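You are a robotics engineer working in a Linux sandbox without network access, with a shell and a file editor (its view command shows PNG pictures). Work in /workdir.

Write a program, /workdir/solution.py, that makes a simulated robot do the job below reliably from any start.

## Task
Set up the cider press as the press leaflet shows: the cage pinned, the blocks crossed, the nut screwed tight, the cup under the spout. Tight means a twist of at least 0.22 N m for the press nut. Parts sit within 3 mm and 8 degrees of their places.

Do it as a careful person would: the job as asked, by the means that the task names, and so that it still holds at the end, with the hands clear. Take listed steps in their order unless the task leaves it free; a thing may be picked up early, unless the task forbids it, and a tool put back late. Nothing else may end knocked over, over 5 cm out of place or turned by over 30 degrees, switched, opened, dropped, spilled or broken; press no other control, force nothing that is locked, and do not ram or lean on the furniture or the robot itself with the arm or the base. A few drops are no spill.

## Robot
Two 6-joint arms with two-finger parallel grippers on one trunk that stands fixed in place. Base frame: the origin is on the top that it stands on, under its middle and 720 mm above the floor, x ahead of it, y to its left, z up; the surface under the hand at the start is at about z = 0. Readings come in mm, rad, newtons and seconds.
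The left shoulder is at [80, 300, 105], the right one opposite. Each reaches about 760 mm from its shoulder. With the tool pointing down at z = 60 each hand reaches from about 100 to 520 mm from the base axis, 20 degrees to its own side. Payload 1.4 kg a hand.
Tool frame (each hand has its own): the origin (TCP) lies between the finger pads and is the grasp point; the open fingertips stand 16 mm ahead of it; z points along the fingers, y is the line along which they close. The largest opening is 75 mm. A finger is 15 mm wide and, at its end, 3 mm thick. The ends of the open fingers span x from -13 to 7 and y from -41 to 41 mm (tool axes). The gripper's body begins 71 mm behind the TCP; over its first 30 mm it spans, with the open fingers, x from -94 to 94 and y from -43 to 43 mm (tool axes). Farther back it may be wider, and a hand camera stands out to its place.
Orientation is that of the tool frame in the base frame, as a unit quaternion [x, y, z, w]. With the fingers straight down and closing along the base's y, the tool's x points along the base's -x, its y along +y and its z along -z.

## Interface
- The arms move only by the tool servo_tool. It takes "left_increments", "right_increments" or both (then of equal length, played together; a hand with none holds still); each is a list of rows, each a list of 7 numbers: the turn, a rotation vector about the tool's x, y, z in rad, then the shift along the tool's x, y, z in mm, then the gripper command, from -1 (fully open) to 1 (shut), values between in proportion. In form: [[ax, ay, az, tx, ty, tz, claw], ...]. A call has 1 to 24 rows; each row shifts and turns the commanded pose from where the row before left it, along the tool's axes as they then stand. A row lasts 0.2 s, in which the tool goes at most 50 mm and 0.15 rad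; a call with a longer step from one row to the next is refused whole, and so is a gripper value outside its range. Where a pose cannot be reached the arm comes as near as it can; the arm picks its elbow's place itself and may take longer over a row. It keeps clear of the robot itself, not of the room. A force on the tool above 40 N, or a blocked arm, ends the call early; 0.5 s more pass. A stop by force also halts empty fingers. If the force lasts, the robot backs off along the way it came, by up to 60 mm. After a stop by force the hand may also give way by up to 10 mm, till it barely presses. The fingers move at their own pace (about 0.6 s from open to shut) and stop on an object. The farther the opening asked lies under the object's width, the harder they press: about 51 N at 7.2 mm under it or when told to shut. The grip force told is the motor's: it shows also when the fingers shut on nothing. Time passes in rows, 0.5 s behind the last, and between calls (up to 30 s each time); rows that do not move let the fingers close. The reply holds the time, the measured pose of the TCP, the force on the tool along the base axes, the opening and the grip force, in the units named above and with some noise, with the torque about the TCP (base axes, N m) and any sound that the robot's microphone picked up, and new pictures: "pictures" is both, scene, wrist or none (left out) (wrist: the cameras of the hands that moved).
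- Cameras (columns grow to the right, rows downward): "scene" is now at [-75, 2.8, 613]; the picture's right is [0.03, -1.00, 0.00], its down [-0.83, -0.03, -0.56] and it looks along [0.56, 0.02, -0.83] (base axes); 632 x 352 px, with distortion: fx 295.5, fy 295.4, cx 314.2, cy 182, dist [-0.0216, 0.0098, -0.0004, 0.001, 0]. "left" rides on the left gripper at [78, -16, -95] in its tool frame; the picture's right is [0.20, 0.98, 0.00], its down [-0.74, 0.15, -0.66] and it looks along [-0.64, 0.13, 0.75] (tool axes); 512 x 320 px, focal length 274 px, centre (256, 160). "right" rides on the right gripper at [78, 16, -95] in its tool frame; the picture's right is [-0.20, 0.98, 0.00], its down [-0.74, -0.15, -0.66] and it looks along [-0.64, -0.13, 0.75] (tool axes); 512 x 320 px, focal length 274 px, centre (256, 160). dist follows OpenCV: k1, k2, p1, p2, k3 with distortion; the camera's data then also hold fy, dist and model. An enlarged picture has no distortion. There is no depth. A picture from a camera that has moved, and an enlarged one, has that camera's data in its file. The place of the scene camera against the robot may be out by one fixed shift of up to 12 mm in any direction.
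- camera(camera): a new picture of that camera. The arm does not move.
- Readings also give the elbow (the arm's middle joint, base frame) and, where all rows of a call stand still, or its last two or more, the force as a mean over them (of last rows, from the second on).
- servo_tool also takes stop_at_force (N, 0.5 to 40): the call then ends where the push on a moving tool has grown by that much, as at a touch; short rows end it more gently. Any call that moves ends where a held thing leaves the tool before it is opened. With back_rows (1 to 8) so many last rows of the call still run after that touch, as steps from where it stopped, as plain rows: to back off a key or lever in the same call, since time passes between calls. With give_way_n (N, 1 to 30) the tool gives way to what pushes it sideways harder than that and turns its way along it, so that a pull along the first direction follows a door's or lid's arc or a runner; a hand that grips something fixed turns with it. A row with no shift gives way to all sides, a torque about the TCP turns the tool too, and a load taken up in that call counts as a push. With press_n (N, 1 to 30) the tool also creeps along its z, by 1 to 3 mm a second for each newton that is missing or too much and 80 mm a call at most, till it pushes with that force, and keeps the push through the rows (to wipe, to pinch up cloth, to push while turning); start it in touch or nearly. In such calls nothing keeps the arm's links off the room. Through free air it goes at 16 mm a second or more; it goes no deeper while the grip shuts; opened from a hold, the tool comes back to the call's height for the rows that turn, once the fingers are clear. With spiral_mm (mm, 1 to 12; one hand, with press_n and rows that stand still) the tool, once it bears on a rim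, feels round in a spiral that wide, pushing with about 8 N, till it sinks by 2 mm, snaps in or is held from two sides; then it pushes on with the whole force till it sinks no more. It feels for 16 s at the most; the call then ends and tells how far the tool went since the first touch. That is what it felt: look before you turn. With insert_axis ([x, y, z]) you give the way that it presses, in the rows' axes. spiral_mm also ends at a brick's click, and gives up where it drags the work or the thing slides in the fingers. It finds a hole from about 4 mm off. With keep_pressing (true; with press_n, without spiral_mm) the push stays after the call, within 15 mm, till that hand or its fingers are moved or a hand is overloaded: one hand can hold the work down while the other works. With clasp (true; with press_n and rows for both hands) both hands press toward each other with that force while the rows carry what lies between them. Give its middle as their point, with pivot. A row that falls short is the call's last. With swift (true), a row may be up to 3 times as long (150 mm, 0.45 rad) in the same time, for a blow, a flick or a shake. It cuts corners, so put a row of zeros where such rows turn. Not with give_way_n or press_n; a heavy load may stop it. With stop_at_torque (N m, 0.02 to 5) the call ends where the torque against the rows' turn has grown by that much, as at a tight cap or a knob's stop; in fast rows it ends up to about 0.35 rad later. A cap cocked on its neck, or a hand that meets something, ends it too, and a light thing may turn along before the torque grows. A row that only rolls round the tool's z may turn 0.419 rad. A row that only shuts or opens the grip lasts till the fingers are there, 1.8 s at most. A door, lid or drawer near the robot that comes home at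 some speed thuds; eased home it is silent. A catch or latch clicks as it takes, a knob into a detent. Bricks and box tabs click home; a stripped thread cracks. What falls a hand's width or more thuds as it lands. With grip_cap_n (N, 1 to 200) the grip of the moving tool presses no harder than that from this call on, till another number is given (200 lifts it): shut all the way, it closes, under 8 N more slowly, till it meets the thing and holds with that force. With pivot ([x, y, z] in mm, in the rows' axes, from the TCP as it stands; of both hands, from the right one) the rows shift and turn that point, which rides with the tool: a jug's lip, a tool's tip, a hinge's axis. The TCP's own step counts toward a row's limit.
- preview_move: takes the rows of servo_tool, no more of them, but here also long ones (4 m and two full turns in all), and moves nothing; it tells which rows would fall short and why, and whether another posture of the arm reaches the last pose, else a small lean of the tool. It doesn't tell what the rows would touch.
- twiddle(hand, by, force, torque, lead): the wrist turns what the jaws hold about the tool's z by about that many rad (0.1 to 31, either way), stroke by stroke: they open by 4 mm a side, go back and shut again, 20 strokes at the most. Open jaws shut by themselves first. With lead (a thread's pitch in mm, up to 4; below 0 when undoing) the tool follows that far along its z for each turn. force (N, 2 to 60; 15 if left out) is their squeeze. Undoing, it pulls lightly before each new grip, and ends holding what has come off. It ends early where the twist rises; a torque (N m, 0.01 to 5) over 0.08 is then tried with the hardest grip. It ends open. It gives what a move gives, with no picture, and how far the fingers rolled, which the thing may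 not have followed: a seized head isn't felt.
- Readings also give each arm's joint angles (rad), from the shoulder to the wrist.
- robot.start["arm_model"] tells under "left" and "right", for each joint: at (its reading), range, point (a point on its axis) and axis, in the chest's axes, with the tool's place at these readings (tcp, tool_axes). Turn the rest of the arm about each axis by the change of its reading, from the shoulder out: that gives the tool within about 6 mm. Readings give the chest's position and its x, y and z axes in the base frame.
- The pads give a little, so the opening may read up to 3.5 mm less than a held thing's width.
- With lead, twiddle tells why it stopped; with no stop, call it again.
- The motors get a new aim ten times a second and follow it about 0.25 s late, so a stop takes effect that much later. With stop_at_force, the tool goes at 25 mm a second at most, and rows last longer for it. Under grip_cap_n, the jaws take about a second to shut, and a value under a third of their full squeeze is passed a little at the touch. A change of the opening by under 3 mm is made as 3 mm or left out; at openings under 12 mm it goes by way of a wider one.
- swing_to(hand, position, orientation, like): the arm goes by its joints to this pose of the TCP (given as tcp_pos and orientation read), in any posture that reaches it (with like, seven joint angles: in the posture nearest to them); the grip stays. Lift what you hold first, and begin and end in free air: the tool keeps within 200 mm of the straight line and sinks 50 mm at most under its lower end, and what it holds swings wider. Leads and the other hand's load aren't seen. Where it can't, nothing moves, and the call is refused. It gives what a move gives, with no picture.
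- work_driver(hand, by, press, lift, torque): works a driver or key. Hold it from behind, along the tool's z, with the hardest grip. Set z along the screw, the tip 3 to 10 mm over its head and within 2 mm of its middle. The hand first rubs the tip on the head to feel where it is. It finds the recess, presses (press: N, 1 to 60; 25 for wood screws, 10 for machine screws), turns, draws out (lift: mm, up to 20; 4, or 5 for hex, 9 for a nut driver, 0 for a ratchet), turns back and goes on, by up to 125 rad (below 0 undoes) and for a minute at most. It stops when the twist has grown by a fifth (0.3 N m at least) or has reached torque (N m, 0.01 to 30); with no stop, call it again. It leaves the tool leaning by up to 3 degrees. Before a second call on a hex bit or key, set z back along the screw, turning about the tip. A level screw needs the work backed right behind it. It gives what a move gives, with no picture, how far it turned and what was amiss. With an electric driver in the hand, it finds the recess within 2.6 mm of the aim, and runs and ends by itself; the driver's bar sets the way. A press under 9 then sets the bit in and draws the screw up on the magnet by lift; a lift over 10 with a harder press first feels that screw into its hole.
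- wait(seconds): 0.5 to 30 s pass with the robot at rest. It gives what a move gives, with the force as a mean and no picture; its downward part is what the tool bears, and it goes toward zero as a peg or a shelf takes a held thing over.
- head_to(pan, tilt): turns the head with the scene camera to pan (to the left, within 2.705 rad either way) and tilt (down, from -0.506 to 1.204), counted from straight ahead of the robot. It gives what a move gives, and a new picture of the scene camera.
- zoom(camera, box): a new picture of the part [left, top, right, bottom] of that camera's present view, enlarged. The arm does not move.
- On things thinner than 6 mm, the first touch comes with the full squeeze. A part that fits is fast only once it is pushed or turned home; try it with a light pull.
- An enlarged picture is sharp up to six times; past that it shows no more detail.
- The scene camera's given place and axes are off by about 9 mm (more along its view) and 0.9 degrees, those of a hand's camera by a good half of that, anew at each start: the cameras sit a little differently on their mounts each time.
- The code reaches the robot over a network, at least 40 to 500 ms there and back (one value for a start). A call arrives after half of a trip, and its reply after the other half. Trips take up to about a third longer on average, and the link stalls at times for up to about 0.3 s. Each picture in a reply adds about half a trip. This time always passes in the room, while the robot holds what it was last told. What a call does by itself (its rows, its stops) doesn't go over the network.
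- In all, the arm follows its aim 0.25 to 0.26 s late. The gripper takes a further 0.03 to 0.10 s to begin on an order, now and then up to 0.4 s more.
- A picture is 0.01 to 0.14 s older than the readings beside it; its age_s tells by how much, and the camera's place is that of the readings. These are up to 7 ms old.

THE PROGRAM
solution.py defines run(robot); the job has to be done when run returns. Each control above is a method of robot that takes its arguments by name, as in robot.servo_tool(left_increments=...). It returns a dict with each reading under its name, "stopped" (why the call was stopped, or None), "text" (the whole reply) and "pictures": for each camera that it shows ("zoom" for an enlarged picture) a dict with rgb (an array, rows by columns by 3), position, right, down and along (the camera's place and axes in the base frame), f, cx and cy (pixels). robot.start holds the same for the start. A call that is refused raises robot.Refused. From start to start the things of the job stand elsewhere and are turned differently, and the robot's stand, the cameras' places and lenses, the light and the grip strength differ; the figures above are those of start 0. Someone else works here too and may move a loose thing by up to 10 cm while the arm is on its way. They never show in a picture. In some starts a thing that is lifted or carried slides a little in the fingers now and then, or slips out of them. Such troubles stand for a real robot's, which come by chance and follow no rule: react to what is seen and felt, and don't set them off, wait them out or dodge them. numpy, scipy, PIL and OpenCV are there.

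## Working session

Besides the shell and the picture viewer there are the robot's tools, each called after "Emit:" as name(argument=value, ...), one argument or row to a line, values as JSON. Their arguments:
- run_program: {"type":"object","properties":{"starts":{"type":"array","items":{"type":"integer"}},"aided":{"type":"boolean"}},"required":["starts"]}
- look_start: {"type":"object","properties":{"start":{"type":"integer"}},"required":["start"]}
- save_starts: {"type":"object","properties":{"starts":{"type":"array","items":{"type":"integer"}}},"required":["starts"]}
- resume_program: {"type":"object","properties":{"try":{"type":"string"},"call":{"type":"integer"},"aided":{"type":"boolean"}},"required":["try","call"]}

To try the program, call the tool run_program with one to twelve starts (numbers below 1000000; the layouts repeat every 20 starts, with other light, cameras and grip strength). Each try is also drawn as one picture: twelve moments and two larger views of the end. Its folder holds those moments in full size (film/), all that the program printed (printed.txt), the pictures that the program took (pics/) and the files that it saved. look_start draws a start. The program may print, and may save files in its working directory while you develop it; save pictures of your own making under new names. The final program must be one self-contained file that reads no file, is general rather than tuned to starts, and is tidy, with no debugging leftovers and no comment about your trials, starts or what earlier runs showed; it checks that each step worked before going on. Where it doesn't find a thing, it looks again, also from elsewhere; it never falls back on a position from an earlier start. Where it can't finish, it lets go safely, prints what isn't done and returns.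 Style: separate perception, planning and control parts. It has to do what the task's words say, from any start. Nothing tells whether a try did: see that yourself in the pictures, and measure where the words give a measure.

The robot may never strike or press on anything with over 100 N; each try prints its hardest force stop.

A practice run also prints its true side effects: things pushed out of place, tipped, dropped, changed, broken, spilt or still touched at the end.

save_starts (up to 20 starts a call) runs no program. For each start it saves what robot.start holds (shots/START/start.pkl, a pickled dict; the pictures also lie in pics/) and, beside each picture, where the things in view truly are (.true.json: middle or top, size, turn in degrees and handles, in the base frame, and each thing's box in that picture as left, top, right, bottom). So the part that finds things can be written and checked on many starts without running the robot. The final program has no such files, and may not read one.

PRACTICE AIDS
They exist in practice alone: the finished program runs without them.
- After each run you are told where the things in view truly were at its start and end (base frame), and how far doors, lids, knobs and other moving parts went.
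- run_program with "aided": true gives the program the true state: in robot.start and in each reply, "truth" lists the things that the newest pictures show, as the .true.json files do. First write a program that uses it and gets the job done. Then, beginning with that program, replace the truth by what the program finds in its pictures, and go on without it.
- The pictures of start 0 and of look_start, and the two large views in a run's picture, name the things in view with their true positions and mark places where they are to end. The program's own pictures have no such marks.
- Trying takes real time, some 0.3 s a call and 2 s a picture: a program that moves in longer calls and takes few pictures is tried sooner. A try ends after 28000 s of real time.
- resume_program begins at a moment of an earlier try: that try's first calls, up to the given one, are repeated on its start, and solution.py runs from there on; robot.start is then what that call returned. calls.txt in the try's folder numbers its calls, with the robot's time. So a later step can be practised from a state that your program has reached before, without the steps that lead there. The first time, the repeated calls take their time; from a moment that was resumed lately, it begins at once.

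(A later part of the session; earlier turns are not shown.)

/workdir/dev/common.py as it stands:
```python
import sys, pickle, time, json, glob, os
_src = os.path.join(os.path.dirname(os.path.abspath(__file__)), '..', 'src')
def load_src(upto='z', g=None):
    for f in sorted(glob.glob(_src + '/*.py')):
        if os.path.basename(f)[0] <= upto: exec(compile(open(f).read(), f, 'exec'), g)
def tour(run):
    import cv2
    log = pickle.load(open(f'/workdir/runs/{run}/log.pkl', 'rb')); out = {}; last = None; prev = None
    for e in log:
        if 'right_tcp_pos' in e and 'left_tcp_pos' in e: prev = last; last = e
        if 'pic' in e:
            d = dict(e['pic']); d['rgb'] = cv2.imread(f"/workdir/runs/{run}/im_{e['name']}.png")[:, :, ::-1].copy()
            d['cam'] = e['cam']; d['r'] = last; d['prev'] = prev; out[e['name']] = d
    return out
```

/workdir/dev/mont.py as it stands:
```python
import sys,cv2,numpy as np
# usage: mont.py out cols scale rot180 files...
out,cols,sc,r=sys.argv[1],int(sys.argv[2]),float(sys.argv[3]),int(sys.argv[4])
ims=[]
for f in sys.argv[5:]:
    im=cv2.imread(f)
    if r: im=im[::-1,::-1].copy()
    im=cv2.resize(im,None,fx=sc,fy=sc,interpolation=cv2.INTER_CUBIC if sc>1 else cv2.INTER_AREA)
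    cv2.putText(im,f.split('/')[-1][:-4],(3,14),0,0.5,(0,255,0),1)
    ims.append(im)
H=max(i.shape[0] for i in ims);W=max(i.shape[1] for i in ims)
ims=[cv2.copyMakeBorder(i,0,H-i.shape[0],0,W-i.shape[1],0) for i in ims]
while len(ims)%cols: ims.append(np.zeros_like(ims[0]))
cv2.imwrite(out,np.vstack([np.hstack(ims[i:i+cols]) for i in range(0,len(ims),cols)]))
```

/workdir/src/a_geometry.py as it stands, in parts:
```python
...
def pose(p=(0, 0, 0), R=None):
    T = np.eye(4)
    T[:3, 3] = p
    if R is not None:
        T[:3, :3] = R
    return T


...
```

Emit:
run_program(
  starts=[0,1,4,6,7,8,9,10,11,12,13,14],
)

```text
start 0: the program ran to its end; ended at 59 s after 71 calls; force stops 0; side effects: none; picture: runs/007_start0/film.png
truly, at the start (base frame, mm): low-eyed cage half middle [358.0, 504.0, 49.0], turned -34.0 degrees; high-eyed cage half middle [301.0, 314.0, 53.0], turned -89.0 degrees; locking pin middle [188.0, 216.0, 45.0], turned -89.0 degrees; half-moon lid middle [153.0, -481.0, 26.0], turned 26.0 degrees; locking pin middle [243.0, 217.0, 45.0], turned -89.0 degrees; half-moon lid middle [327.0, -427.0, 26.0], turned -88.0 degrees; pressing block middle [409.0, -103.0, 11.0], turned 102.0 degrees; pressing block middle [223.0, -289.0, 21.0], turned -88.0 degrees; pressing block middle [275.0, -288.0, 21.0], turned -88.0 degrees; pressing block middle [327.0, -286.0, 21.0], turned -88.0 degrees; thrust plate middle [396.0, -284.0, 23.0], turned 2.0 degrees; thrust washer middle [133.0, 113.0, 5.0], turned 117.0 degrees; tasting cup middle [504.0, 74.0, 19.0], turned -32.0 degrees; press nut middle [482.0, -119.0, 13.0], turned -110.0 degrees; cage board middle [281.0, 328.0, 22.0], turned -89.0 degrees; press leaflet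 middle [545.0, -390.0, 133.0], turned -90.0 degrees
truly, at the end (base frame, mm): low-eyed cage half middle [358.0, 504.0, 49.0], turned -34.0 degrees; high-eyed cage half middle [301.0, 314.0, 53.0], turned -89.0 degrees; locking pin middle [188.0, 216.0, 45.0], turned -89.0 degrees; half-moon lid middle [153.0, -481.0, 26.0], turned 26.0 degrees; locking pin middle [243.0, 217.0, 45.0], turned -89.0 degrees; half-moon lid middle [327.0, -427.0, 26.0], turned -88.0 degrees; pressing block middle [409.0, -103.0, 11.0], turned 102.0 degrees; pressing block middle [223.0, -289.0, 21.0], turned -88.0 degrees; pressing block middle [275.0, -288.0, 21.0], turned -88.0 degrees; pressing block middle [327.0, -286.0, 21.0], turned -88.0 degrees; thrust plate middle [396.0, -284.0, 23.0], turned 2.0 degrees; thrust washer middle [133.0, 113.0, 5.0], turned 117.0 degrees; tasting cup middle [504.0, 74.0, 19.0], turned -32.0 degrees; press nut middle [482.0, -119.0, 13.0], turned -110.0 degrees; cider press middle [230.0, -105.0, 104.0], turned -90.0 degrees; block board middle [289.0, -372.0, 9.0], turned -88.0 degrees

start 1: the program ran to its end; ended at 59 s after 71 calls; force stops 0; side effects: none; picture: runs/007_start1/film.png
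truly, at the start (base frame, mm): low-eyed cage half middle [314.0, 427.0, 52.0], turned -64.0 degrees; high-eyed cage half middle [355.0, 259.0, 53.0], turned -88.0 degrees; locking pin middle [244.0, 159.0, 45.0], turned -88.0 degrees; half-moon lid middle [286.0, -493.0, 26.0], turned -87.0 degrees; locking pin middle [299.0, 161.0, 45.0], turned -88.0 degrees; half-moon lid middle [381.0, -488.0, 26.0], turned -87.0 degrees; pressing block middle [176.0, -449.0, 17.0], turned -141.0 degrees; pressing block middle [274.0, -352.0, 21.0], turned -87.0 degrees; pressing block middle [326.0, -349.0, 21.0], turned -87.0 degrees; pressing block middle [378.0, -346.0, 21.0], turned -87.0 degrees; thrust plate middle [447.0, -343.0, 23.0], turned 3.0 degrees; thrust washer middle [161.0, 85.0, 5.0], turned -124.0 degrees; tasting cup middle [430.0, 134.0, 29.0], turned -21.0 degrees; press nut middle [549.0, -174.0, 13.0], turned 91.0 degrees; cage board middle [335.0, 272.0, 22.0], turned -88.0 degrees; cider press middle [280.0, -155.0, 104.0], turned -90.0 degrees
truly, at the end (base frame, mm): low-eyed cage half middle [314.0, 427.0, 52.0], turned -64.0 degrees; high-eyed cage half middle [355.0, 259.0, 53.0], turned -88.0 degrees; locking pin middle [244.0, 159.0, 45.0], turned -88.0 degrees; half-moon lid middle [286.0, -493.0, 26.0], turned -87.0 degrees; locking pin middle [299.0, 161.0, 45.0], turned -88.0 degrees; half-moon lid middle [381.0, -488.0, 26.0], turned -87.0 degrees; pressing block middle [176.0, -449.0, 17.0], turned -141.0 degrees; pressing block middle [274.0, -352.0, 21.0], turned -87.0 degrees; pressing block middle [326.0, -349.0, 21.0], turned -87.0 degrees; pressing block middle [378.0, -346.0, 21.0], turned -87.0 degrees; thrust plate middle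 [447.0, -343.0, 23.0], turned 3.0 degrees; thrust washer middle [161.0, 85.0, 5.0], turned -124.0 degrees; tasting cup middle [430.0, 134.0, 29.0], turned -21.0 degrees; press nut middle [549.0, -174.0, 13.0], turned 91.0 degrees; cage board middle [335.0, 272.0, 22.0], turned -88.0 degrees; cider press middle [280.0, -155.0, 104.0], turned -90.0 degrees

start 4: the program ran to its end; ended at 71 s after 65 calls; force stops 0; side effects: none; picture: runs/007_start4/film.png
truly, at the start (base frame, mm): low-eyed cage half middle [288.0, 425.0, 53.0], turned -81.0 degrees; high-eyed cage half middle [360.0, 254.0, 53.0], turned -92.0 degrees; locking pin middle [242.0, 162.0, 45.0], turned -92.0 degrees; half-moon lid middle [230.0, -507.0, 26.0], turned 117.0 degrees; locking pin middle [297.0, 160.0, 45.0], turned -92.0 degrees; half-moon lid middle [375.0, -476.0, 26.0], turned -90.0 degrees; pressing block middle [203.0, -379.0, 21.0], turned -79.0 degrees; pressing block middle [277.0, -335.0, 21.0], turned -90.0 degrees; pressing block middle [329.0, -335.0, 21.0], turned -90.0 degrees; pressing block middle [381.0, -336.0, 21.0], turned -90.0 degrees; thrust plate middle [450.0, -336.0, 23.0], turned 0.0 degrees; thrust washer middle [517.0, 144.0, 5.0], turned 104.0 degrees; tasting cup middle [494.0, -8.0, 19.0], turned 1.0 degrees; press nut middle [454.0, -471.0, 23.0], turned -90.0 degrees; cage board middle [341.0, 268.0, 22.0], turned -92.0 degrees; block board middle [339.0, -420.0, 9.0], turned -90.0 degrees
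truly, at the end (base frame, mm): low-eyed cage half middle [288.0, 425.0, 53.0], turned -81.0 degrees; high-eyed cage half middle [360.0, 254.0, 53.0], turned -92.0 degrees; locking pin middle [242.0, 162.0, 45.0], turned -92.0 degrees; half-moon lid middle [230.0, -507.0, 26.0], turned 117.0 degrees; locking pin middle [297.0, 160.0, 45.0], turned -92.0 degrees; half-moon lid middle [375.0, -476.0, 26.0], turned -90.0 degrees; pressing block middle [203.0, -379.0, 21.0], turned -79.0 degrees; pressing block middle [277.0, -335.0, 21.0], turned -90.0 degrees; pressing block middle [329.0, -335.0, 21.0], turned -90.0 degrees; pressing block middle [381.0, -336.0, 21.0], turned -90.0 degrees; thrust plate middle [450.0, -336.0, 23.0], turned 0.0 degrees; thrust washer middle [517.0, 144.0, 5.0], turned 104.0 degrees; tasting cup middle [494.0, -8.0, 19.0], turned 1.0 degrees; press nut middle [454.0, -471.0, 23.0], turned -90.0 degrees; cider press middle [280.0, -155.0, 104.0], turned -90.0 degrees; block board middle [339.0, -420.0, 9.0], turned -90.0 degrees

start 6: the program ran to its end; ended at 59 s after 71 calls; force stops 0; side effects: none; picture: runs/007_start6/film.png
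truly, at the start (base frame, mm): low-eyed cage half middle [345.0, 411.0, 53.0], turned -99.0 degrees; high-eyed cage half middle [327.0, 295.0, 53.0], turned -99.0 degrees; locking pin middle [198.0, 218.0, 45.0], turned -99.0 degrees; half-moon lid middle [204.0, -490.0, 26.0], turned -27.0 degrees; locking pin middle [252.0, 210.0, 45.0], turned -99.0 degrees; half-moon lid middle [345.0, -462.0, 26.0], turned 33.0 degrees; pressing block middle [201.0, -326.0, 20.0], turned 138.0 degrees; pressing block middle [287.0, -303.0, 21.0], turned -92.0 degrees; pressing block middle [339.0, -304.0, 21.0], turned -92.0 degrees; pressing block middle [391.0, -306.0, 21.0], turned -92.0 degrees; thrust plate middle [478.0, -78.0, 6.0], turned -178.0 degrees; thrust washer middle [495.0, 89.0, 5.0], turned -152.0 degrees; tasting cup middle [131.0, 170.0, 19.0], turned 155.0 degrees; press nut middle [461.0, -443.0, 23.0], turned -92.0 degrees; cage board middle [309.0, 312.0, 22.0], turned -99.0 degrees; block board middle [348.0, -389.0, 9.0], turned -92.0 degrees
truly, at the end (base frame, mm): low-eyed cage half middle [345.0, 411.0, 53.0], turned -99.0 degrees; high-eyed cage half middle [327.0, 295.0, 53.0], turned -99.0 degrees; locking pin middle [198.0, 218.0, 45.0], turned -99.0 degrees; half-moon lid middle [204.0, -490.0, 26.0], turned -27.0 degrees; locking pin middle [252.0, 210.0, 45.0], turned -99.0 degrees; half-moon lid middle [345.0, -462.0, 26.0], turned 33.0 degrees; pressing block middle [201.0, -326.0, 20.0], turned 138.0 degrees; pressing block middle [287.0, -303.0, 21.0], turned -92.0 degrees; pressing block middle [339.0, -304.0, 21.0], turned -92.0 degrees; pressing block middle [391.0, -306.0, 21.0], turned -92.0 degrees; thrust plate middle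 [478.0, -78.0, 6.0], turned -178.0 degrees; thrust washer middle [495.0, 89.0, 5.0], turned -152.0 degrees; tasting cup middle [131.0, 170.0, 19.0], turned 155.0 degrees; press nut middle [461.0, -443.0, 23.0], turned -92.0 degrees; cider press middle [280.0, -105.0, 104.0], turned -90.0 degrees; block board middle [348.0, -389.0, 9.0], turned -92.0 degrees

start 7: the program ran to its end; ended at 59 s after 71 calls; force stops 0; side effects: none; picture: runs/007_start7/film.png
truly, at the start (base frame, mm): low-eyed cage half middle [310.0, 436.0, 49.0], turned -50.0 degrees; high-eyed cage half middle [364.0, 254.0, 53.0], turned -85.0 degrees; locking pin middle [257.0, 149.0, 45.0], turned -85.0 degrees; half-moon lid middle [297.0, -462.0, 26.0], turned -90.0 degrees; locking pin middle [312.0, 153.0, 45.0], turned -85.0 degrees; half-moon lid middle [392.0, -462.0, 26.0], turned -90.0 degrees; pressing block middle [127.0, -427.0, 11.0], turned -134.0 degrees; pressing block middle [209.0, -304.0, 20.0], turned -28.0 degrees; pressing block middle [345.0, -321.0, 21.0], turned -90.0 degrees; pressing block middle [397.0, -321.0, 21.0], turned -90.0 degrees; thrust plate middle [543.0, -104.0, 6.0], turned -79.0 degrees; thrust washer middle [270.0, -10.0, 5.0], turned 45.0 degrees; tasting cup middle [451.0, 7.0, 19.0], turned -98.0 degrees; press nut middle [471.0, -456.0, 23.0], turned -90.0 degrees; cage board middle [343.0, 266.0, 22.0], turned -85.0 degrees; block board middle [356.0, -406.0, 9.0], turned -90.0 degrees
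truly, at the end (base frame, mm): low-eyed cage half middle [310.0, 436.0, 49.0], turned -50.0 degrees; high-eyed cage half middle [364.0, 254.0, 53.0], turned -85.0 degrees; locking pin middle [257.0, 149.0, 45.0], turned -85.0 degrees; half-moon lid middle [297.0, -462.0, 26.0], turned -90.0 degrees; locking pin middle [312.0, 153.0, 45.0], turned -85.0 degrees; half-moon lid middle [392.0, -462.0, 26.0], turned -90.0 degrees; pressing block middle [127.0, -427.0, 11.0], turned -134.0 degrees; pressing block middle [209.0, -304.0, 20.0], turned -28.0 degrees; pressing block middle [345.0, -321.0, 21.0], turned -90.0 degrees; pressing block middle [397.0, -321.0, 21.0], turned -90.0 degrees; thrust plate middle [543.0, -104.0, 6.0], turned -79.0 degrees; thrust washer middle [270.0, -10.0, 5.0], turned 45.0 degrees; tasting cup middle [451.0, 7.0, 19.0], turned -98.0 degrees; press nut middle [471.0, -456.0, 23.0], turned -90.0 degrees; cider press middle [280.0, -155.0, 104.0], turned -90.0 degrees; cage board middle [343.0, 266.0, 22.0], turned -85.0 degrees

start 8: the program ran to its end; ended at 71 s after 71 calls; force stops 0; side effects: none; picture: runs/007_start8/film.png
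truly, at the start (base frame, mm): low-eyed cage half middle [589.0, 38.0, 43.0], turned 130.0 degrees; high-eyed cage half middle [329.0, 260.0, 53.0], turned -89.0 degrees; locking pin middle [215.0, 162.0, 45.0], turned -89.0 degrees; half-moon lid middle [222.0, -512.0, 26.0], turned 85.0 degrees; locking pin middle [270.0, 163.0, 45.0], turned -89.0 degrees; half-moon lid middle [371.0, -487.0, 26.0], turned -90.0 degrees; pressing block middle [168.0, -397.0, 11.0], turned -93.0 degrees; pressing block middle [271.0, -346.0, 21.0], turned -90.0 degrees; pressing block middle [323.0, -346.0, 21.0], turned -90.0 degrees; pressing block middle [375.0, -346.0, 21.0], turned -90.0 degrees; thrust plate middle [444.0, -346.0, 23.0], turned 0.0 degrees; thrust washer middle [180.0, 272.0, 14.0], turned -155.0 degrees; tasting cup middle [154.0, 112.0, 19.0], turned 125.0 degrees; press nut middle [449.0, -480.0, 23.0], turned -90.0 degrees; cage board middle [308.0, 273.0, 22.0], turned -89.0 degrees; cider press middle [280.0, -155.0, 104.0], turned -90.0 degrees
truly, at the end (base frame, mm): low-eyed cage half middle [589.0, 38.0, 43.0], turned 130.0 degrees; high-eyed cage half middle [329.0, 260.0, 53.0], turned -89.0 degrees; locking pin middle [215.0, 162.0, 45.0], turned -89.0 degrees; half-moon lid middle [222.0, -512.0, 26.0], turned 85.0 degrees; locking pin middle [270.0, 163.0, 45.0], turned -89.0 degrees; half-moon lid middle [371.0, -487.0, 26.0], turned -90.0 degrees; pressing block middle [168.0, -397.0, 11.0], turned -93.0 degrees; pressing block middle [271.0, -346.0, 21.0], turned -90.0 degrees; pressing block middle [323.0, -346.0, 21.0], turned -90.0 degrees; pressing block middle [375.0, -346.0, 21.0], turned -90.0 degrees; thrust plate middle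 [444.0, -346.0, 23.0], turned 0.0 degrees; thrust washer middle [180.0, 272.0, 14.0], turned -155.0 degrees; tasting cup middle [154.0, 112.0, 19.0], turned 125.0 degrees; press nut middle [449.0, -480.0, 23.0], turned -90.0 degrees; cider press middle [280.0, -155.0, 104.0], turned -90.0 degrees; block board middle [334.0, -431.0, 9.0], turned -90.0 degrees

start 9: the program ran to its end; ended at 52 s after 71 calls; force stops 0; side effects: none; picture: runs/007_start9/film.png
truly, at the start (base frame, mm): low-eyed cage half middle [387.0, 423.0, 49.0], turned -123.0 degrees; high-eyed cage half middle [371.0, 259.0, 53.0], turned -91.0 degrees; locking pin middle [254.0, 165.0, 45.0], turned -91.0 degrees; half-moon lid middle [194.0, -464.0, 23.0], turned -114.0 degrees; locking pin middle [309.0, 164.0, 45.0], turned -91.0 degrees; half-moon lid middle [392.0, -462.0, 26.0], turned -90.0 degrees; pressing block middle [199.0, -331.0, 17.0], turned -69.0 degrees; pressing block middle [293.0, -321.0, 21.0], turned -90.0 degrees; pressing block middle [345.0, -321.0, 21.0], turned -90.0 degrees; pressing block middle [397.0, -321.0, 21.0], turned -90.0 degrees; thrust plate middle [466.0, -321.0, 23.0], turned 0.0 degrees; thrust washer middle [518.0, 26.0, 5.0], turned -1.0 degrees; tasting cup middle [489.0, -129.0, 19.0], turned -131.0 degrees; press nut middle [471.0, -456.0, 23.0], turned -90.0 degrees; cage board middle [352.0, 273.0, 22.0], turned -91.0 degrees; block board middle [356.0, -406.0, 9.0], turned -90.0 degrees
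truly, at the end (base frame, mm): low-eyed cage half middle [387.0, 423.0, 49.0], turned -123.0 degrees; high-eyed cage half middle [371.0, 259.0, 53.0], turned -91.0 degrees; locking pin middle [254.0, 165.0, 45.0], turned -91.0 degrees; half-moon lid middle [194.0, -464.0, 23.0], turned -114.0 degrees; locking pin middle [309.0, 164.0, 45.0], turned -91.0 degrees; half-moon lid middle [392.0, -462.0, 26.0], turned -90.0 degrees; pressing block middle [199.0, -331.0, 17.0], turned -69.0 degrees; pressing block middle [293.0, -321.0, 21.0], turned -90.0 degrees; pressing block middle [345.0, -321.0, 21.0], turned -90.0 degrees; pressing block middle [397.0, -321.0, 21.0], turned -90.0 degrees; thrust plate middle [466.0, -321.0, 23.0], turned 0.0 degrees; thrust washer middle [518.0, 26.0, 5.0], turned -1.0 degrees; tasting cup middle [489.0, -129.0, 19.0], turned -131.0 degrees; press nut middle [471.0, -456.0, 23.0], turned -90.0 degrees; cage board middle [352.0, 273.0, 22.0], turned -91.0 degrees; cider press middle [280.0, -155.0, 104.0], turned -90.0 degrees

start 10: the program ran to its end; ended at 73 s after 65 calls; force stops 0; side effects: none; picture: runs/007_start10/film.png
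truly, at the start (base frame, mm): low-eyed cage half middle [329.0, 424.0, 50.0], turned 9.0 degrees; high-eyed cage half middle [365.0, 257.0, 53.0], turned -90.0 degrees; locking pin middle [250.0, 160.0, 45.0], turned -90.0 degrees; half-moon lid middle [189.0, -451.0, 21.0], turned 49.0 degrees; locking pin middle [305.0, 160.0, 45.0], turned -90.0 degrees; half-moon lid middle [392.0, -462.0, 26.0], turned -90.0 degrees; pressing block middle [241.0, -321.0, 21.0], turned -90.0 degrees; pressing block middle [288.0, -332.0, 21.0], turned 86.0 degrees; pressing block middle [345.0, -321.0, 21.0], turned -90.0 degrees; pressing block middle [397.0, -321.0, 21.0], turned -90.0 degrees; thrust plate middle [547.0, -133.0, 6.0], turned -150.0 degrees; thrust washer middle [546.0, 29.0, 5.0], turned -62.0 degrees; tasting cup middle [430.0, 397.0, 29.0], turned 29.0 degrees; press nut middle [471.0, -456.0, 23.0], turned -90.0 degrees; cage board middle [345.0, 270.0, 22.0], turned -90.0 degrees; block board middle [356.0, -406.0, 9.0], turned -90.0 degrees
truly, at the end (base frame, mm): low-eyed cage half middle [329.0, 424.0, 50.0], turned 9.0 degrees; high-eyed cage half middle [365.0, 257.0, 53.0], turned -90.0 degrees; locking pin middle [250.0, 160.0, 45.0], turned -90.0 degrees; half-moon lid middle [189.0, -451.0, 21.0], turned 49.0 degrees; locking pin middle [305.0, 160.0, 45.0], turned -90.0 degrees; half-moon lid middle [392.0, -462.0, 26.0], turned -90.0 degrees; pressing block middle [241.0, -321.0, 21.0], turned -90.0 degrees; pressing block middle [288.0, -332.0, 21.0], turned 86.0 degrees; pressing block middle [345.0, -321.0, 21.0], turned -90.0 degrees; pressing block middle [397.0, -321.0, 21.0], turned -90.0 degrees; thrust plate middle [547.0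, -133.0, 6.0], turned -150.0 degrees; thrust washer middle [546.0, 29.0, 5.0], turned -62.0 degrees; tasting cup middle [430.0, 397.0, 29.0], turned 29.0 degrees; press nut middle [471.0, -456.0, 23.0], turned -90.0 degrees; cider press middle [280.0, -155.0, 104.0], turned -90.0 degrees; block board middle [356.0, -406.0, 9.0], turned -90.0 degrees

start 11: the program ran to its end; ended at 70 s after 65 calls; force stops 0; side effects: none; picture: runs/007_start11/film.png
truly, at the start (base frame, mm): low-eyed cage half middle [310.0, 478.0, 49.0], turned -23.0 degrees; high-eyed cage half middle [365.0, 307.0, 53.0], turned -90.0 degrees; locking pin middle [250.0, 210.0, 45.0], turned -90.0 degrees; half-moon lid middle [185.0, -443.0, 21.0], turned 100.0 degrees; locking pin middle [305.0, 210.0, 45.0], turned -90.0 degrees; half-moon lid middle [346.0, -414.0, 26.0], turned 30.0 degrees; pressing block middle [191.0, -282.0, 11.0], turned 91.0 degrees; pressing block middle [293.0, -271.0, 21.0], turned -90.0 degrees; pressing block middle [345.0, -271.0, 21.0], turned -90.0 degrees; pressing block middle [397.0, -271.0, 21.0], turned -90.0 degrees; thrust plate middle [526.0, -91.0, 6.0], turned -48.0 degrees; thrust washer middle [176.0, 125.0, 5.0], turned 83.0 degrees; tasting cup middle [467.0, 66.0, 19.0], turned 41.0 degrees; press nut middle [471.0, -406.0, 23.0], turned -90.0 degrees; cage board middle [345.0, 320.0, 22.0], turned -90.0 degrees; block board middle [356.0, -356.0, 9.0], turned -90.0 degrees
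truly, at the end (base frame, mm): low-eyed cage half middle [310.0, 478.0, 49.0], turned -23.0 degrees; high-eyed cage half middle [365.0, 307.0, 53.0], turned -90.0 degrees; locking pin middle [250.0, 210.0, 45.0], turned -90.0 degrees; half-moon lid middle [185.0, -443.0, 21.0], turned 100.0 degrees; locking pin middle [305.0, 210.0, 45.0], turned -90.0 degrees; half-moon lid middle [346.0, -414.0, 26.0], turned 30.0 degrees; pressing block middle [191.0, -282.0, 11.0], turned 91.0 degrees; pressing block middle [293.0, -271.0, 21.0], turned -90.0 degrees; pressing block middle [345.0, -271.0, 21.0], turned -90.0 degrees; pressing block middle [397.0, -271.0, 21.0], turned -90.0 degrees; thrust plate middle [526.0, -91.0, 6.0], turned -48.0 degrees; thrust washer middle [176.0, 125.0, 5.0], turned 83.0 degrees; tasting cup middle [467.0, 66.0, 19.0], turned 41.0 degrees; press nut middle [471.0, -406.0, 23.0], turned -90.0 degrees; cage board middle [345.0, 320.0, 22.0], turned -90.0 degrees; cider press middle [280.0, -105.0, 104.0], turned -90.0 degrees

start 12: the program ran to its end; ended at 55 s after 71 calls; force stops 0; side effects: none; picture: runs/007_start12/film.png
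truly, at the start (base frame, mm): low-eyed cage half middle [471.0, 433.0, 49.0], turned 5.0 degrees; high-eyed cage half middle [365.0, 257.0, 53.0], turned -90.0 degrees; locking pin middle [250.0, 160.0, 45.0], turned -90.0 degrees; half-moon lid middle [213.0, -477.0, 26.0], turned 76.0 degrees; locking pin middle [305.0, 160.0, 45.0], turned -90.0 degrees; half-moon lid middle [389.0, -465.0, 26.0], turned -91.0 degrees; pressing block middle [209.0, -330.0, 20.0], turned 20.0 degrees; pressing block middle [291.0, -323.0, 21.0], turned -91.0 degrees; pressing block middle [343.0, -324.0, 21.0], turned -91.0 degrees; pressing block middle [395.0, -324.0, 21.0], turned -91.0 degrees; thrust plate middle [506.0, -151.0, 6.0], turned -118.0 degrees; thrust washer middle [229.0, 313.0, 15.0], turned 87.0 degrees; tasting cup middle [181.0, 159.0, 19.0], turned 125.0 degrees; press nut middle [451.0, -485.0, 23.0], turned -91.0 degrees; cage board middle [345.0, 270.0, 22.0], turned -90.0 degrees; block board middle [353.0, -409.0, 9.0], turned -91.0 degrees
truly, at the end (base frame, mm): low-eyed cage half middle [471.0, 433.0, 49.0], turned 5.0 degrees; high-eyed cage half middle [365.0, 257.0, 53.0], turned -90.0 degrees; locking pin middle [250.0, 160.0, 45.0], turned -90.0 degrees; half-moon lid middle [213.0, -477.0, 26.0], turned 76.0 degrees; locking pin middle [305.0, 160.0, 45.0], turned -90.0 degrees; half-moon lid middle [389.0, -465.0, 26.0], turned -91.0 degrees; pressing block middle [209.0, -330.0, 20.0], turned 20.0 degrees; pressing block middle [291.0, -323.0, 21.0], turned -91.0 degrees; pressing block middle [343.0, -324.0, 21.0], turned -91.0 degrees; pressing block middle [395.0, -324.0, 21.0], turned -91.0 degrees; thrust plate middle [506.0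, -151.0, 6.0], turned -118.0 degrees; thrust washer middle [229.0, 313.0, 15.0], turned 87.0 degrees; tasting cup middle [181.0, 159.0, 19.0], turned 125.0 degrees; press nut middle [451.0, -485.0, 23.0], turned -91.0 degrees; cider press middle [280.0, -155.0, 104.0], turned -90.0 degrees; block board middle [353.0, -409.0, 9.0], turned -91.0 degrees

start 13: the program ran to its end; ended at 53 s after 71 calls; force stops 0; side effects: none; picture: runs/007_start13/film.png
truly, at the start (base frame, mm): low-eyed cage half middle [371.0, 456.0, 48.0], turned -60.0 degrees; high-eyed cage half middle [340.0, 253.0, 53.0], turned -94.0 degrees; locking pin middle [219.0, 164.0, 45.0], turned -94.0 degrees; half-moon lid middle [220.0, -453.0, 26.0], turned -143.0 degrees; locking pin middle [274.0, 160.0, 45.0], turned -94.0 degrees; half-moon lid middle [373.0, -471.0, 26.0], turned -90.0 degrees; pressing block middle [222.0, -330.0, 21.0], turned -90.0 degrees; pressing block middle [274.0, -330.0, 21.0], turned -90.0 degrees; pressing block middle [326.0, -330.0, 21.0], turned -90.0 degrees; pressing block middle [378.0, -330.0, 21.0], turned -90.0 degrees; thrust plate middle [527.0, -152.0, 6.0], turned 48.0 degrees; thrust washer middle [443.0, 126.0, 13.0], turned -167.0 degrees; tasting cup middle [521.0, 212.0, 19.0], turned -151.0 degrees; press nut middle [451.0, -466.0, 23.0], turned -90.0 degrees; cage board middle [321.0, 268.0, 22.0], turned -94.0 degrees; block board middle [336.0, -415.0, 9.0], turned -90.0 degrees
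truly, at the end (base frame, mm): low-eyed cage half middle [371.0, 456.0, 48.0], turned -60.0 degrees; high-eyed cage half middle [340.0, 253.0, 53.0], turned -94.0 degrees; locking pin middle [219.0, 164.0, 45.0], turned -94.0 degrees; half-moon lid middle [220.0, -453.0, 26.0], turned -143.0 degrees; locking pin middle [274.0, 160.0, 45.0], turned -94.0 degrees; half-moon lid middle [373.0, -471.0, 26.0], turned -90.0 degrees; pressing block middle [222.0, -330.0, 21.0], turned -90.0 degrees; pressing block middle [274.0, -330.0, 21.0], turned -90.0 degrees; pressing block middle [326.0, -330.0, 21.0], turned -90.0 degrees; pressing block middle [378.0, -330.0, 21.0], turned -90.0 degrees; thrust plate middle [527.0, -152.0, 6.0], turned 48.0 degrees; thrust washer middle [443.0, 126.0, 13.0], turned -167.0 degrees; tasting cup middle [521.0, 212.0, 19.0], turned -151.0 degrees; press nut middle [451.0, -466.0, 23.0], turned -90.0 degrees; cider press middle [280.0, -155.0, 104.0], turned -90.0 degrees; cage board middle [321.0, 268.0, 22.0], turned -94.0 degrees

start 14: the program ran to its end; ended at 70 s after 71 calls; force stops 0; side effects: none; picture: runs/007_start14/film.png
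truly, at the start (base frame, mm): low-eyed cage half middle [353.0, 473.0, 47.0], turned -52.0 degrees; high-eyed cage half middle [365.0, 257.0, 53.0], turned -90.0 degrees; locking pin middle [250.0, 160.0, 45.0], turned -90.0 degrees; half-moon lid middle [234.0, -456.0, 26.0], turned -140.0 degrees; locking pin middle [305.0, 160.0, 45.0], turned -90.0 degrees; half-moon lid middle [377.0, -476.0, 26.0], turned -89.0 degrees; pressing block middle [201.0, -342.0, 21.0], turned -18.0 degrees; pressing block middle [275.0, -325.0, 21.0], turned -84.0 degrees; pressing block middle [329.0, -336.0, 21.0], turned -89.0 degrees; pressing block middle [381.0, -335.0, 21.0], turned -89.0 degrees; thrust plate middle [570.0, -149.0, 6.0], turned -25.0 degrees; thrust washer middle [224.0, 314.0, 15.0], turned -152.0 degrees; tasting cup middle [529.0, 73.0, 19.0], turned 142.0 degrees; press nut middle [456.0, -470.0, 23.0], turned -89.0 degrees; cage board middle [345.0, 270.0, 22.0], turned -90.0 degrees; block board middle [340.0, -421.0, 9.0], turned -89.0 degrees
truly, at the end (base frame, mm): low-eyed cage half middle [353.0, 473.0, 47.0], turned -52.0 degrees; high-eyed cage half middle [365.0, 257.0, 53.0], turned -90.0 degrees; locking pin middle [250.0, 160.0, 45.0], turned -90.0 degrees; half-moon lid middle [234.0, -456.0, 26.0], turned -140.0 degrees; locking pin middle [305.0, 160.0, 45.0], turned -90.0 degrees; half-moon lid middle [377.0, -476.0, 26.0], turned -89.0 degrees; pressing block middle [201.0, -342.0, 21.0], turned -18.0 degrees; pressing block middle [275.0, -325.0, 21.0], turned -84.0 degrees; pressing block middle [329.0, -336.0, 21.0], turned -89.0 degrees; pressing block middle [381.0, -335.0, 21.0], turned -89.0 degrees; thrust plate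 middle [570.0, -149.0, 6.0], turned -25.0 degrees; thrust washer middle [224.0, 314.0, 15.0], turned -152.0 degrees; tasting cup middle [529.0, 73.0, 19.0], turned 142.0 degrees; press nut middle [456.0, -470.0, 23.0], turned -89.0 degrees; cider press middle [280.0, -155.0, 104.0], turned -90.0 degrees; block board middle [340.0, -421.0, 9.0], turned -89.0 degrees
```

```bash
ls /workdir/runs
```

```text
002_start1
003_start7
004_start7
005_start16
005_start2
005_start7
006_start1
006_start2
006_start3
006_start5
007_start0
007_start1
007_start10
007_start11
007_start12
007_start13
007_start14
007_start4
007_start6
007_start7
007_start8
007_start9
```

```bash
cd /workdir; cat > dev/lag2.py <<'EOF'
from dims import *
def read_pose(r,h): return pose(r[h+'_tcp_pos'], Rotation.from_quat(r[h+'_orientation']).as_matrix())
for sid in (0,1,4,6,7,8,9,10,11,12,13,14):
    log=pickle.load(open(f'/workdir/runs/007_start{sid}/log.pkl','rb'))
    sv=[e for e in log if e['call'][0]=='servo_tool']; pc=[e for e in log if 'pic' in e]
    print(sid,'real total %.0f'%sum(e['real'] for e in log),'servo %.0f'%sum(e['real'] for e in sv),'pic avg %.1f'%np.mean([e['real'] for e in pc]),'last servo real %.1f dt %.2f'%(np.mean([e['real'] for e in sv[-20:]]),(sv[-1]['clock']-sv[-21]['clock'])/20))
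for sid in (0,1,7):
    log=pickle.load(open(f'/workdir/runs/007_start{sid}/log.pkl','rb')); h='right' if sid%2 else 'left'
    L=[e for e in log if e['tag']]; p0=np.array(L[0][h+'_tcp_pos']); print(sid,h)
    for ax in range(3):
        P=np.array([e[h+'_tcp_pos'] for e in L if e['tag']=='ax%d'%ax])-p0
        for k in range(3): print('  ax',ax,'xyz'[k],P[:,k].round(1))
        p0=p0+P[-1]
EOF
cd dev; python lag2.py
```

```text
0 real total 345 servo 309 pic avg 2.1 last servo real 5.0 dt 0.83
1 real total 293 servo 240 pic avg 2.9 last servo real 2.2 dt 0.85
4 real total 394 servo 309 pic avg 1.7 last servo real 7.4 dt 1.87
6 real total 360 servo 302 pic avg 3.1 last servo real 4.1 dt 0.84
7 real total 353 servo 299 pic avg 3.1 last servo real 4.1 dt 0.83
8 real total 331 servo 263 pic avg 3.8 last servo real 2.8 dt 0.99
9 real total 321 servo 270 pic avg 2.7 last servo real 4.3 dt 0.76
10 real total 336 servo 258 pic avg 2.6 last servo real 4.8 dt 1.94
11 real total 391 servo 314 pic avg 1.4 last servo real 7.9 dt 1.93
12 real total 285 servo 242 pic avg 2.3 last servo real 2.2 dt 0.77
13 real total 291 servo 268 pic avg 1.3 last servo real 4.5 dt 0.78
14 real total 381 servo 310 pic avg 4.1 last servo real 3.7 dt 0.98
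0 left
  ax 0 x [ 0.2  1.8  1.3  1.9  2.1  2.7  1.8  2.   1.6  1.2  0.8  0.2 -1.1 -1.7 -1.5 -1.4]
  ax 0 y [ 0.1  0.2  0.1  0.4  0.4  0.3  0.2  0.3  0.1 -0.2 -0.6 -0.7 -1.1 -1.8 -1.9 -1.7]
  ax 0 z [-0.2  0.   0.1  0.2  0.1 -0.3 -0.2 -0.3 -0.3  0.   0.1  0.   0.2  0.  -0.6 -0.6]
  ax 1 x [ 1.   0.6  0.6  0.5  0.3 -0.1  0.1 -0.1 -0.6 -0.5 -0.6 -1.  -0.6  0.1  0.6  0.6]
  ax 1 y [ 0.5  0.2  0.6  1.8  3.2  3.   3.2  3.2  2.6  2.6  2.5  2.2  2.1 -0.1  0.2  0.3]
  ax 1 z [ 0.3  0.2 -0.1  0.1  0.1  0.   0.2  0.4  0.1  0.   0.1 -0.1 -0.4  0.6  0.6  0.7]
  ax 2 x [-0.5 -0.5  0.5  0.3 -0.3  0.2  0.2  0.2  0.2  0.2  0.1 -0.1 -0.3  0.5  0.3 -0.1]
  ax 2 y [-0.3 -0.3  0.1  0.1 -0.2  0.   0.   0.   0.  -0.1 -0.1 -0.1  0.3  0.5  0.5  0.1]
  ax 2 z [ 1.   1.1  1.3  1.3  1.3  2.7  2.7  2.8  2.7  2.7  2.4  2.  -0.3 -0.9 -0.9 -0.5]
1 right
  ax 0 x [-0.5 -0.5  0.1  0.3  0.7  1.1  1.   1.2  1.   0.4 -0.5 -0.5 -1.9 -1.9 -1.9 -1.4]
  ax 0 y [ 0.8  0.7  0.8  0.3  0.7 -0.2  0.   0.7  0.4  1.6  1.6  1.6  1.9  1.9  1.9  1.5]
  ax 0 z [-0.1 -0.1 -0.3 -0.3 -0.7 -0.5 -0.4 -0.3 -0.4 -0.4  0.4  0.4  0.   0.   0.  -0.1]
  ax 1 x [-0.4 -0.4 -0.6 -0.5 -0.7 -1.  -1.  -1.  -1.1 -0.9 -0.6 -0.1 -0.1  0.7  0.4  0.4]
  ax 1 y [ 0.3  0.3  0.6  0.9  1.2  2.1  2.1  1.9  1.6  1.   0.7 -0.4 -0.4 -2.1 -2.  -1.6]
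  ax 1 z [ 0.   0.   0.   0.   0.  -0.2 -0.2 -0.2  0.1  0.2  0.2  0.1  0.1 -0.1 -0.1  0.1]
  ax 2 x [ 0.  -0.1  0.1  0.3 -0.5 -0.4 -0.4 -0.6 -0.5 -1.8 -1.3 -1.2 -1.4 -1.5 -1.5 -1.5]
  ax 2 y [ 0.   0.4 -0.1 -0.3 -0.4 -0.4 -0.4 -0.4 -0.9 -0.4 -0.3 -0.5 -0.8 -0.3 -0.4 -0.7]
  ax 2 z [ 0.   1.7  1.7  1.8  3.2  3.2  3.2  2.7  1.7  0.9 -0.4 -0.4 -1.3 -2.3 -2.3 -1.9]
7 right
  ax 0 x [0.5 1.3 1.1 1.7 1.7 3.3 3.1 2.6 2.4 2.  2.  1.2 0.8 0.4 0.4 0.6]
  ax 0 y [ 0.2 -0.1 -0.1 -0.6 -0.6 -1.1 -0.9 -0.6 -0.3 -0.2 -0.2  0.3  0.5  0.3  0.3  0. ]
  ax 0 z [-0.3 -0.1 -0.2 -0.5 -0.5 -0.8 -0.8 -0.7 -0.6 -0.4 -0.4  0.5  0.5  0.9  0.9  0.1]
  ax 1 x [-0.2 -0.3 -0.7 -0.9 -0.7 -1.  -1.  -0.7 -0.6 -0.2 -0.1 -0.1  0.8  0.8  0.4  0.7]
  ax 1 y [ 0.5  1.   1.9  2.4  2.5  3.   3.   2.3  2.1  1.7  1.3  1.2 -0.8 -0.8 -0.6 -0.6]
  ax 1 z [ 0.   0.  -0.1 -0.2 -0.8 -0.7 -0.7 -0.7 -0.7 -0.4 -0.5 -0.4 -0.5 -0.5 -0.3 -0.4]
  ax 2 x [ 0.  -0.2 -0.1 -0.5  0.  -0.3 -0.3 -0.4 -0.6 -0.7 -0.8 -0.3 -0.8 -0.5 -0.6 -0.3]
  ax 2 y [-0.1  0.5  0.2  1.   1.2  1.1  1.1  1.1  0.7  0.5  0.6  0.2  0.   0.4  0.4  0. ]
  ax 2 z [ 0.1  0.6  2.3  2.7  3.4  4.2  4.2  4.1  2.8  2.4  1.7  0.4 -0.5 -0.5 -0.5 -0.5]
```

```bash
cd /workdir; python dev/mont.py tmp/m.png 3 1 0 $(for s in 0 1 4 6 7 8 9 10 11 12 13 14; do echo runs/007_start$s/im_s.png; done)
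```

```text
(no output)
```

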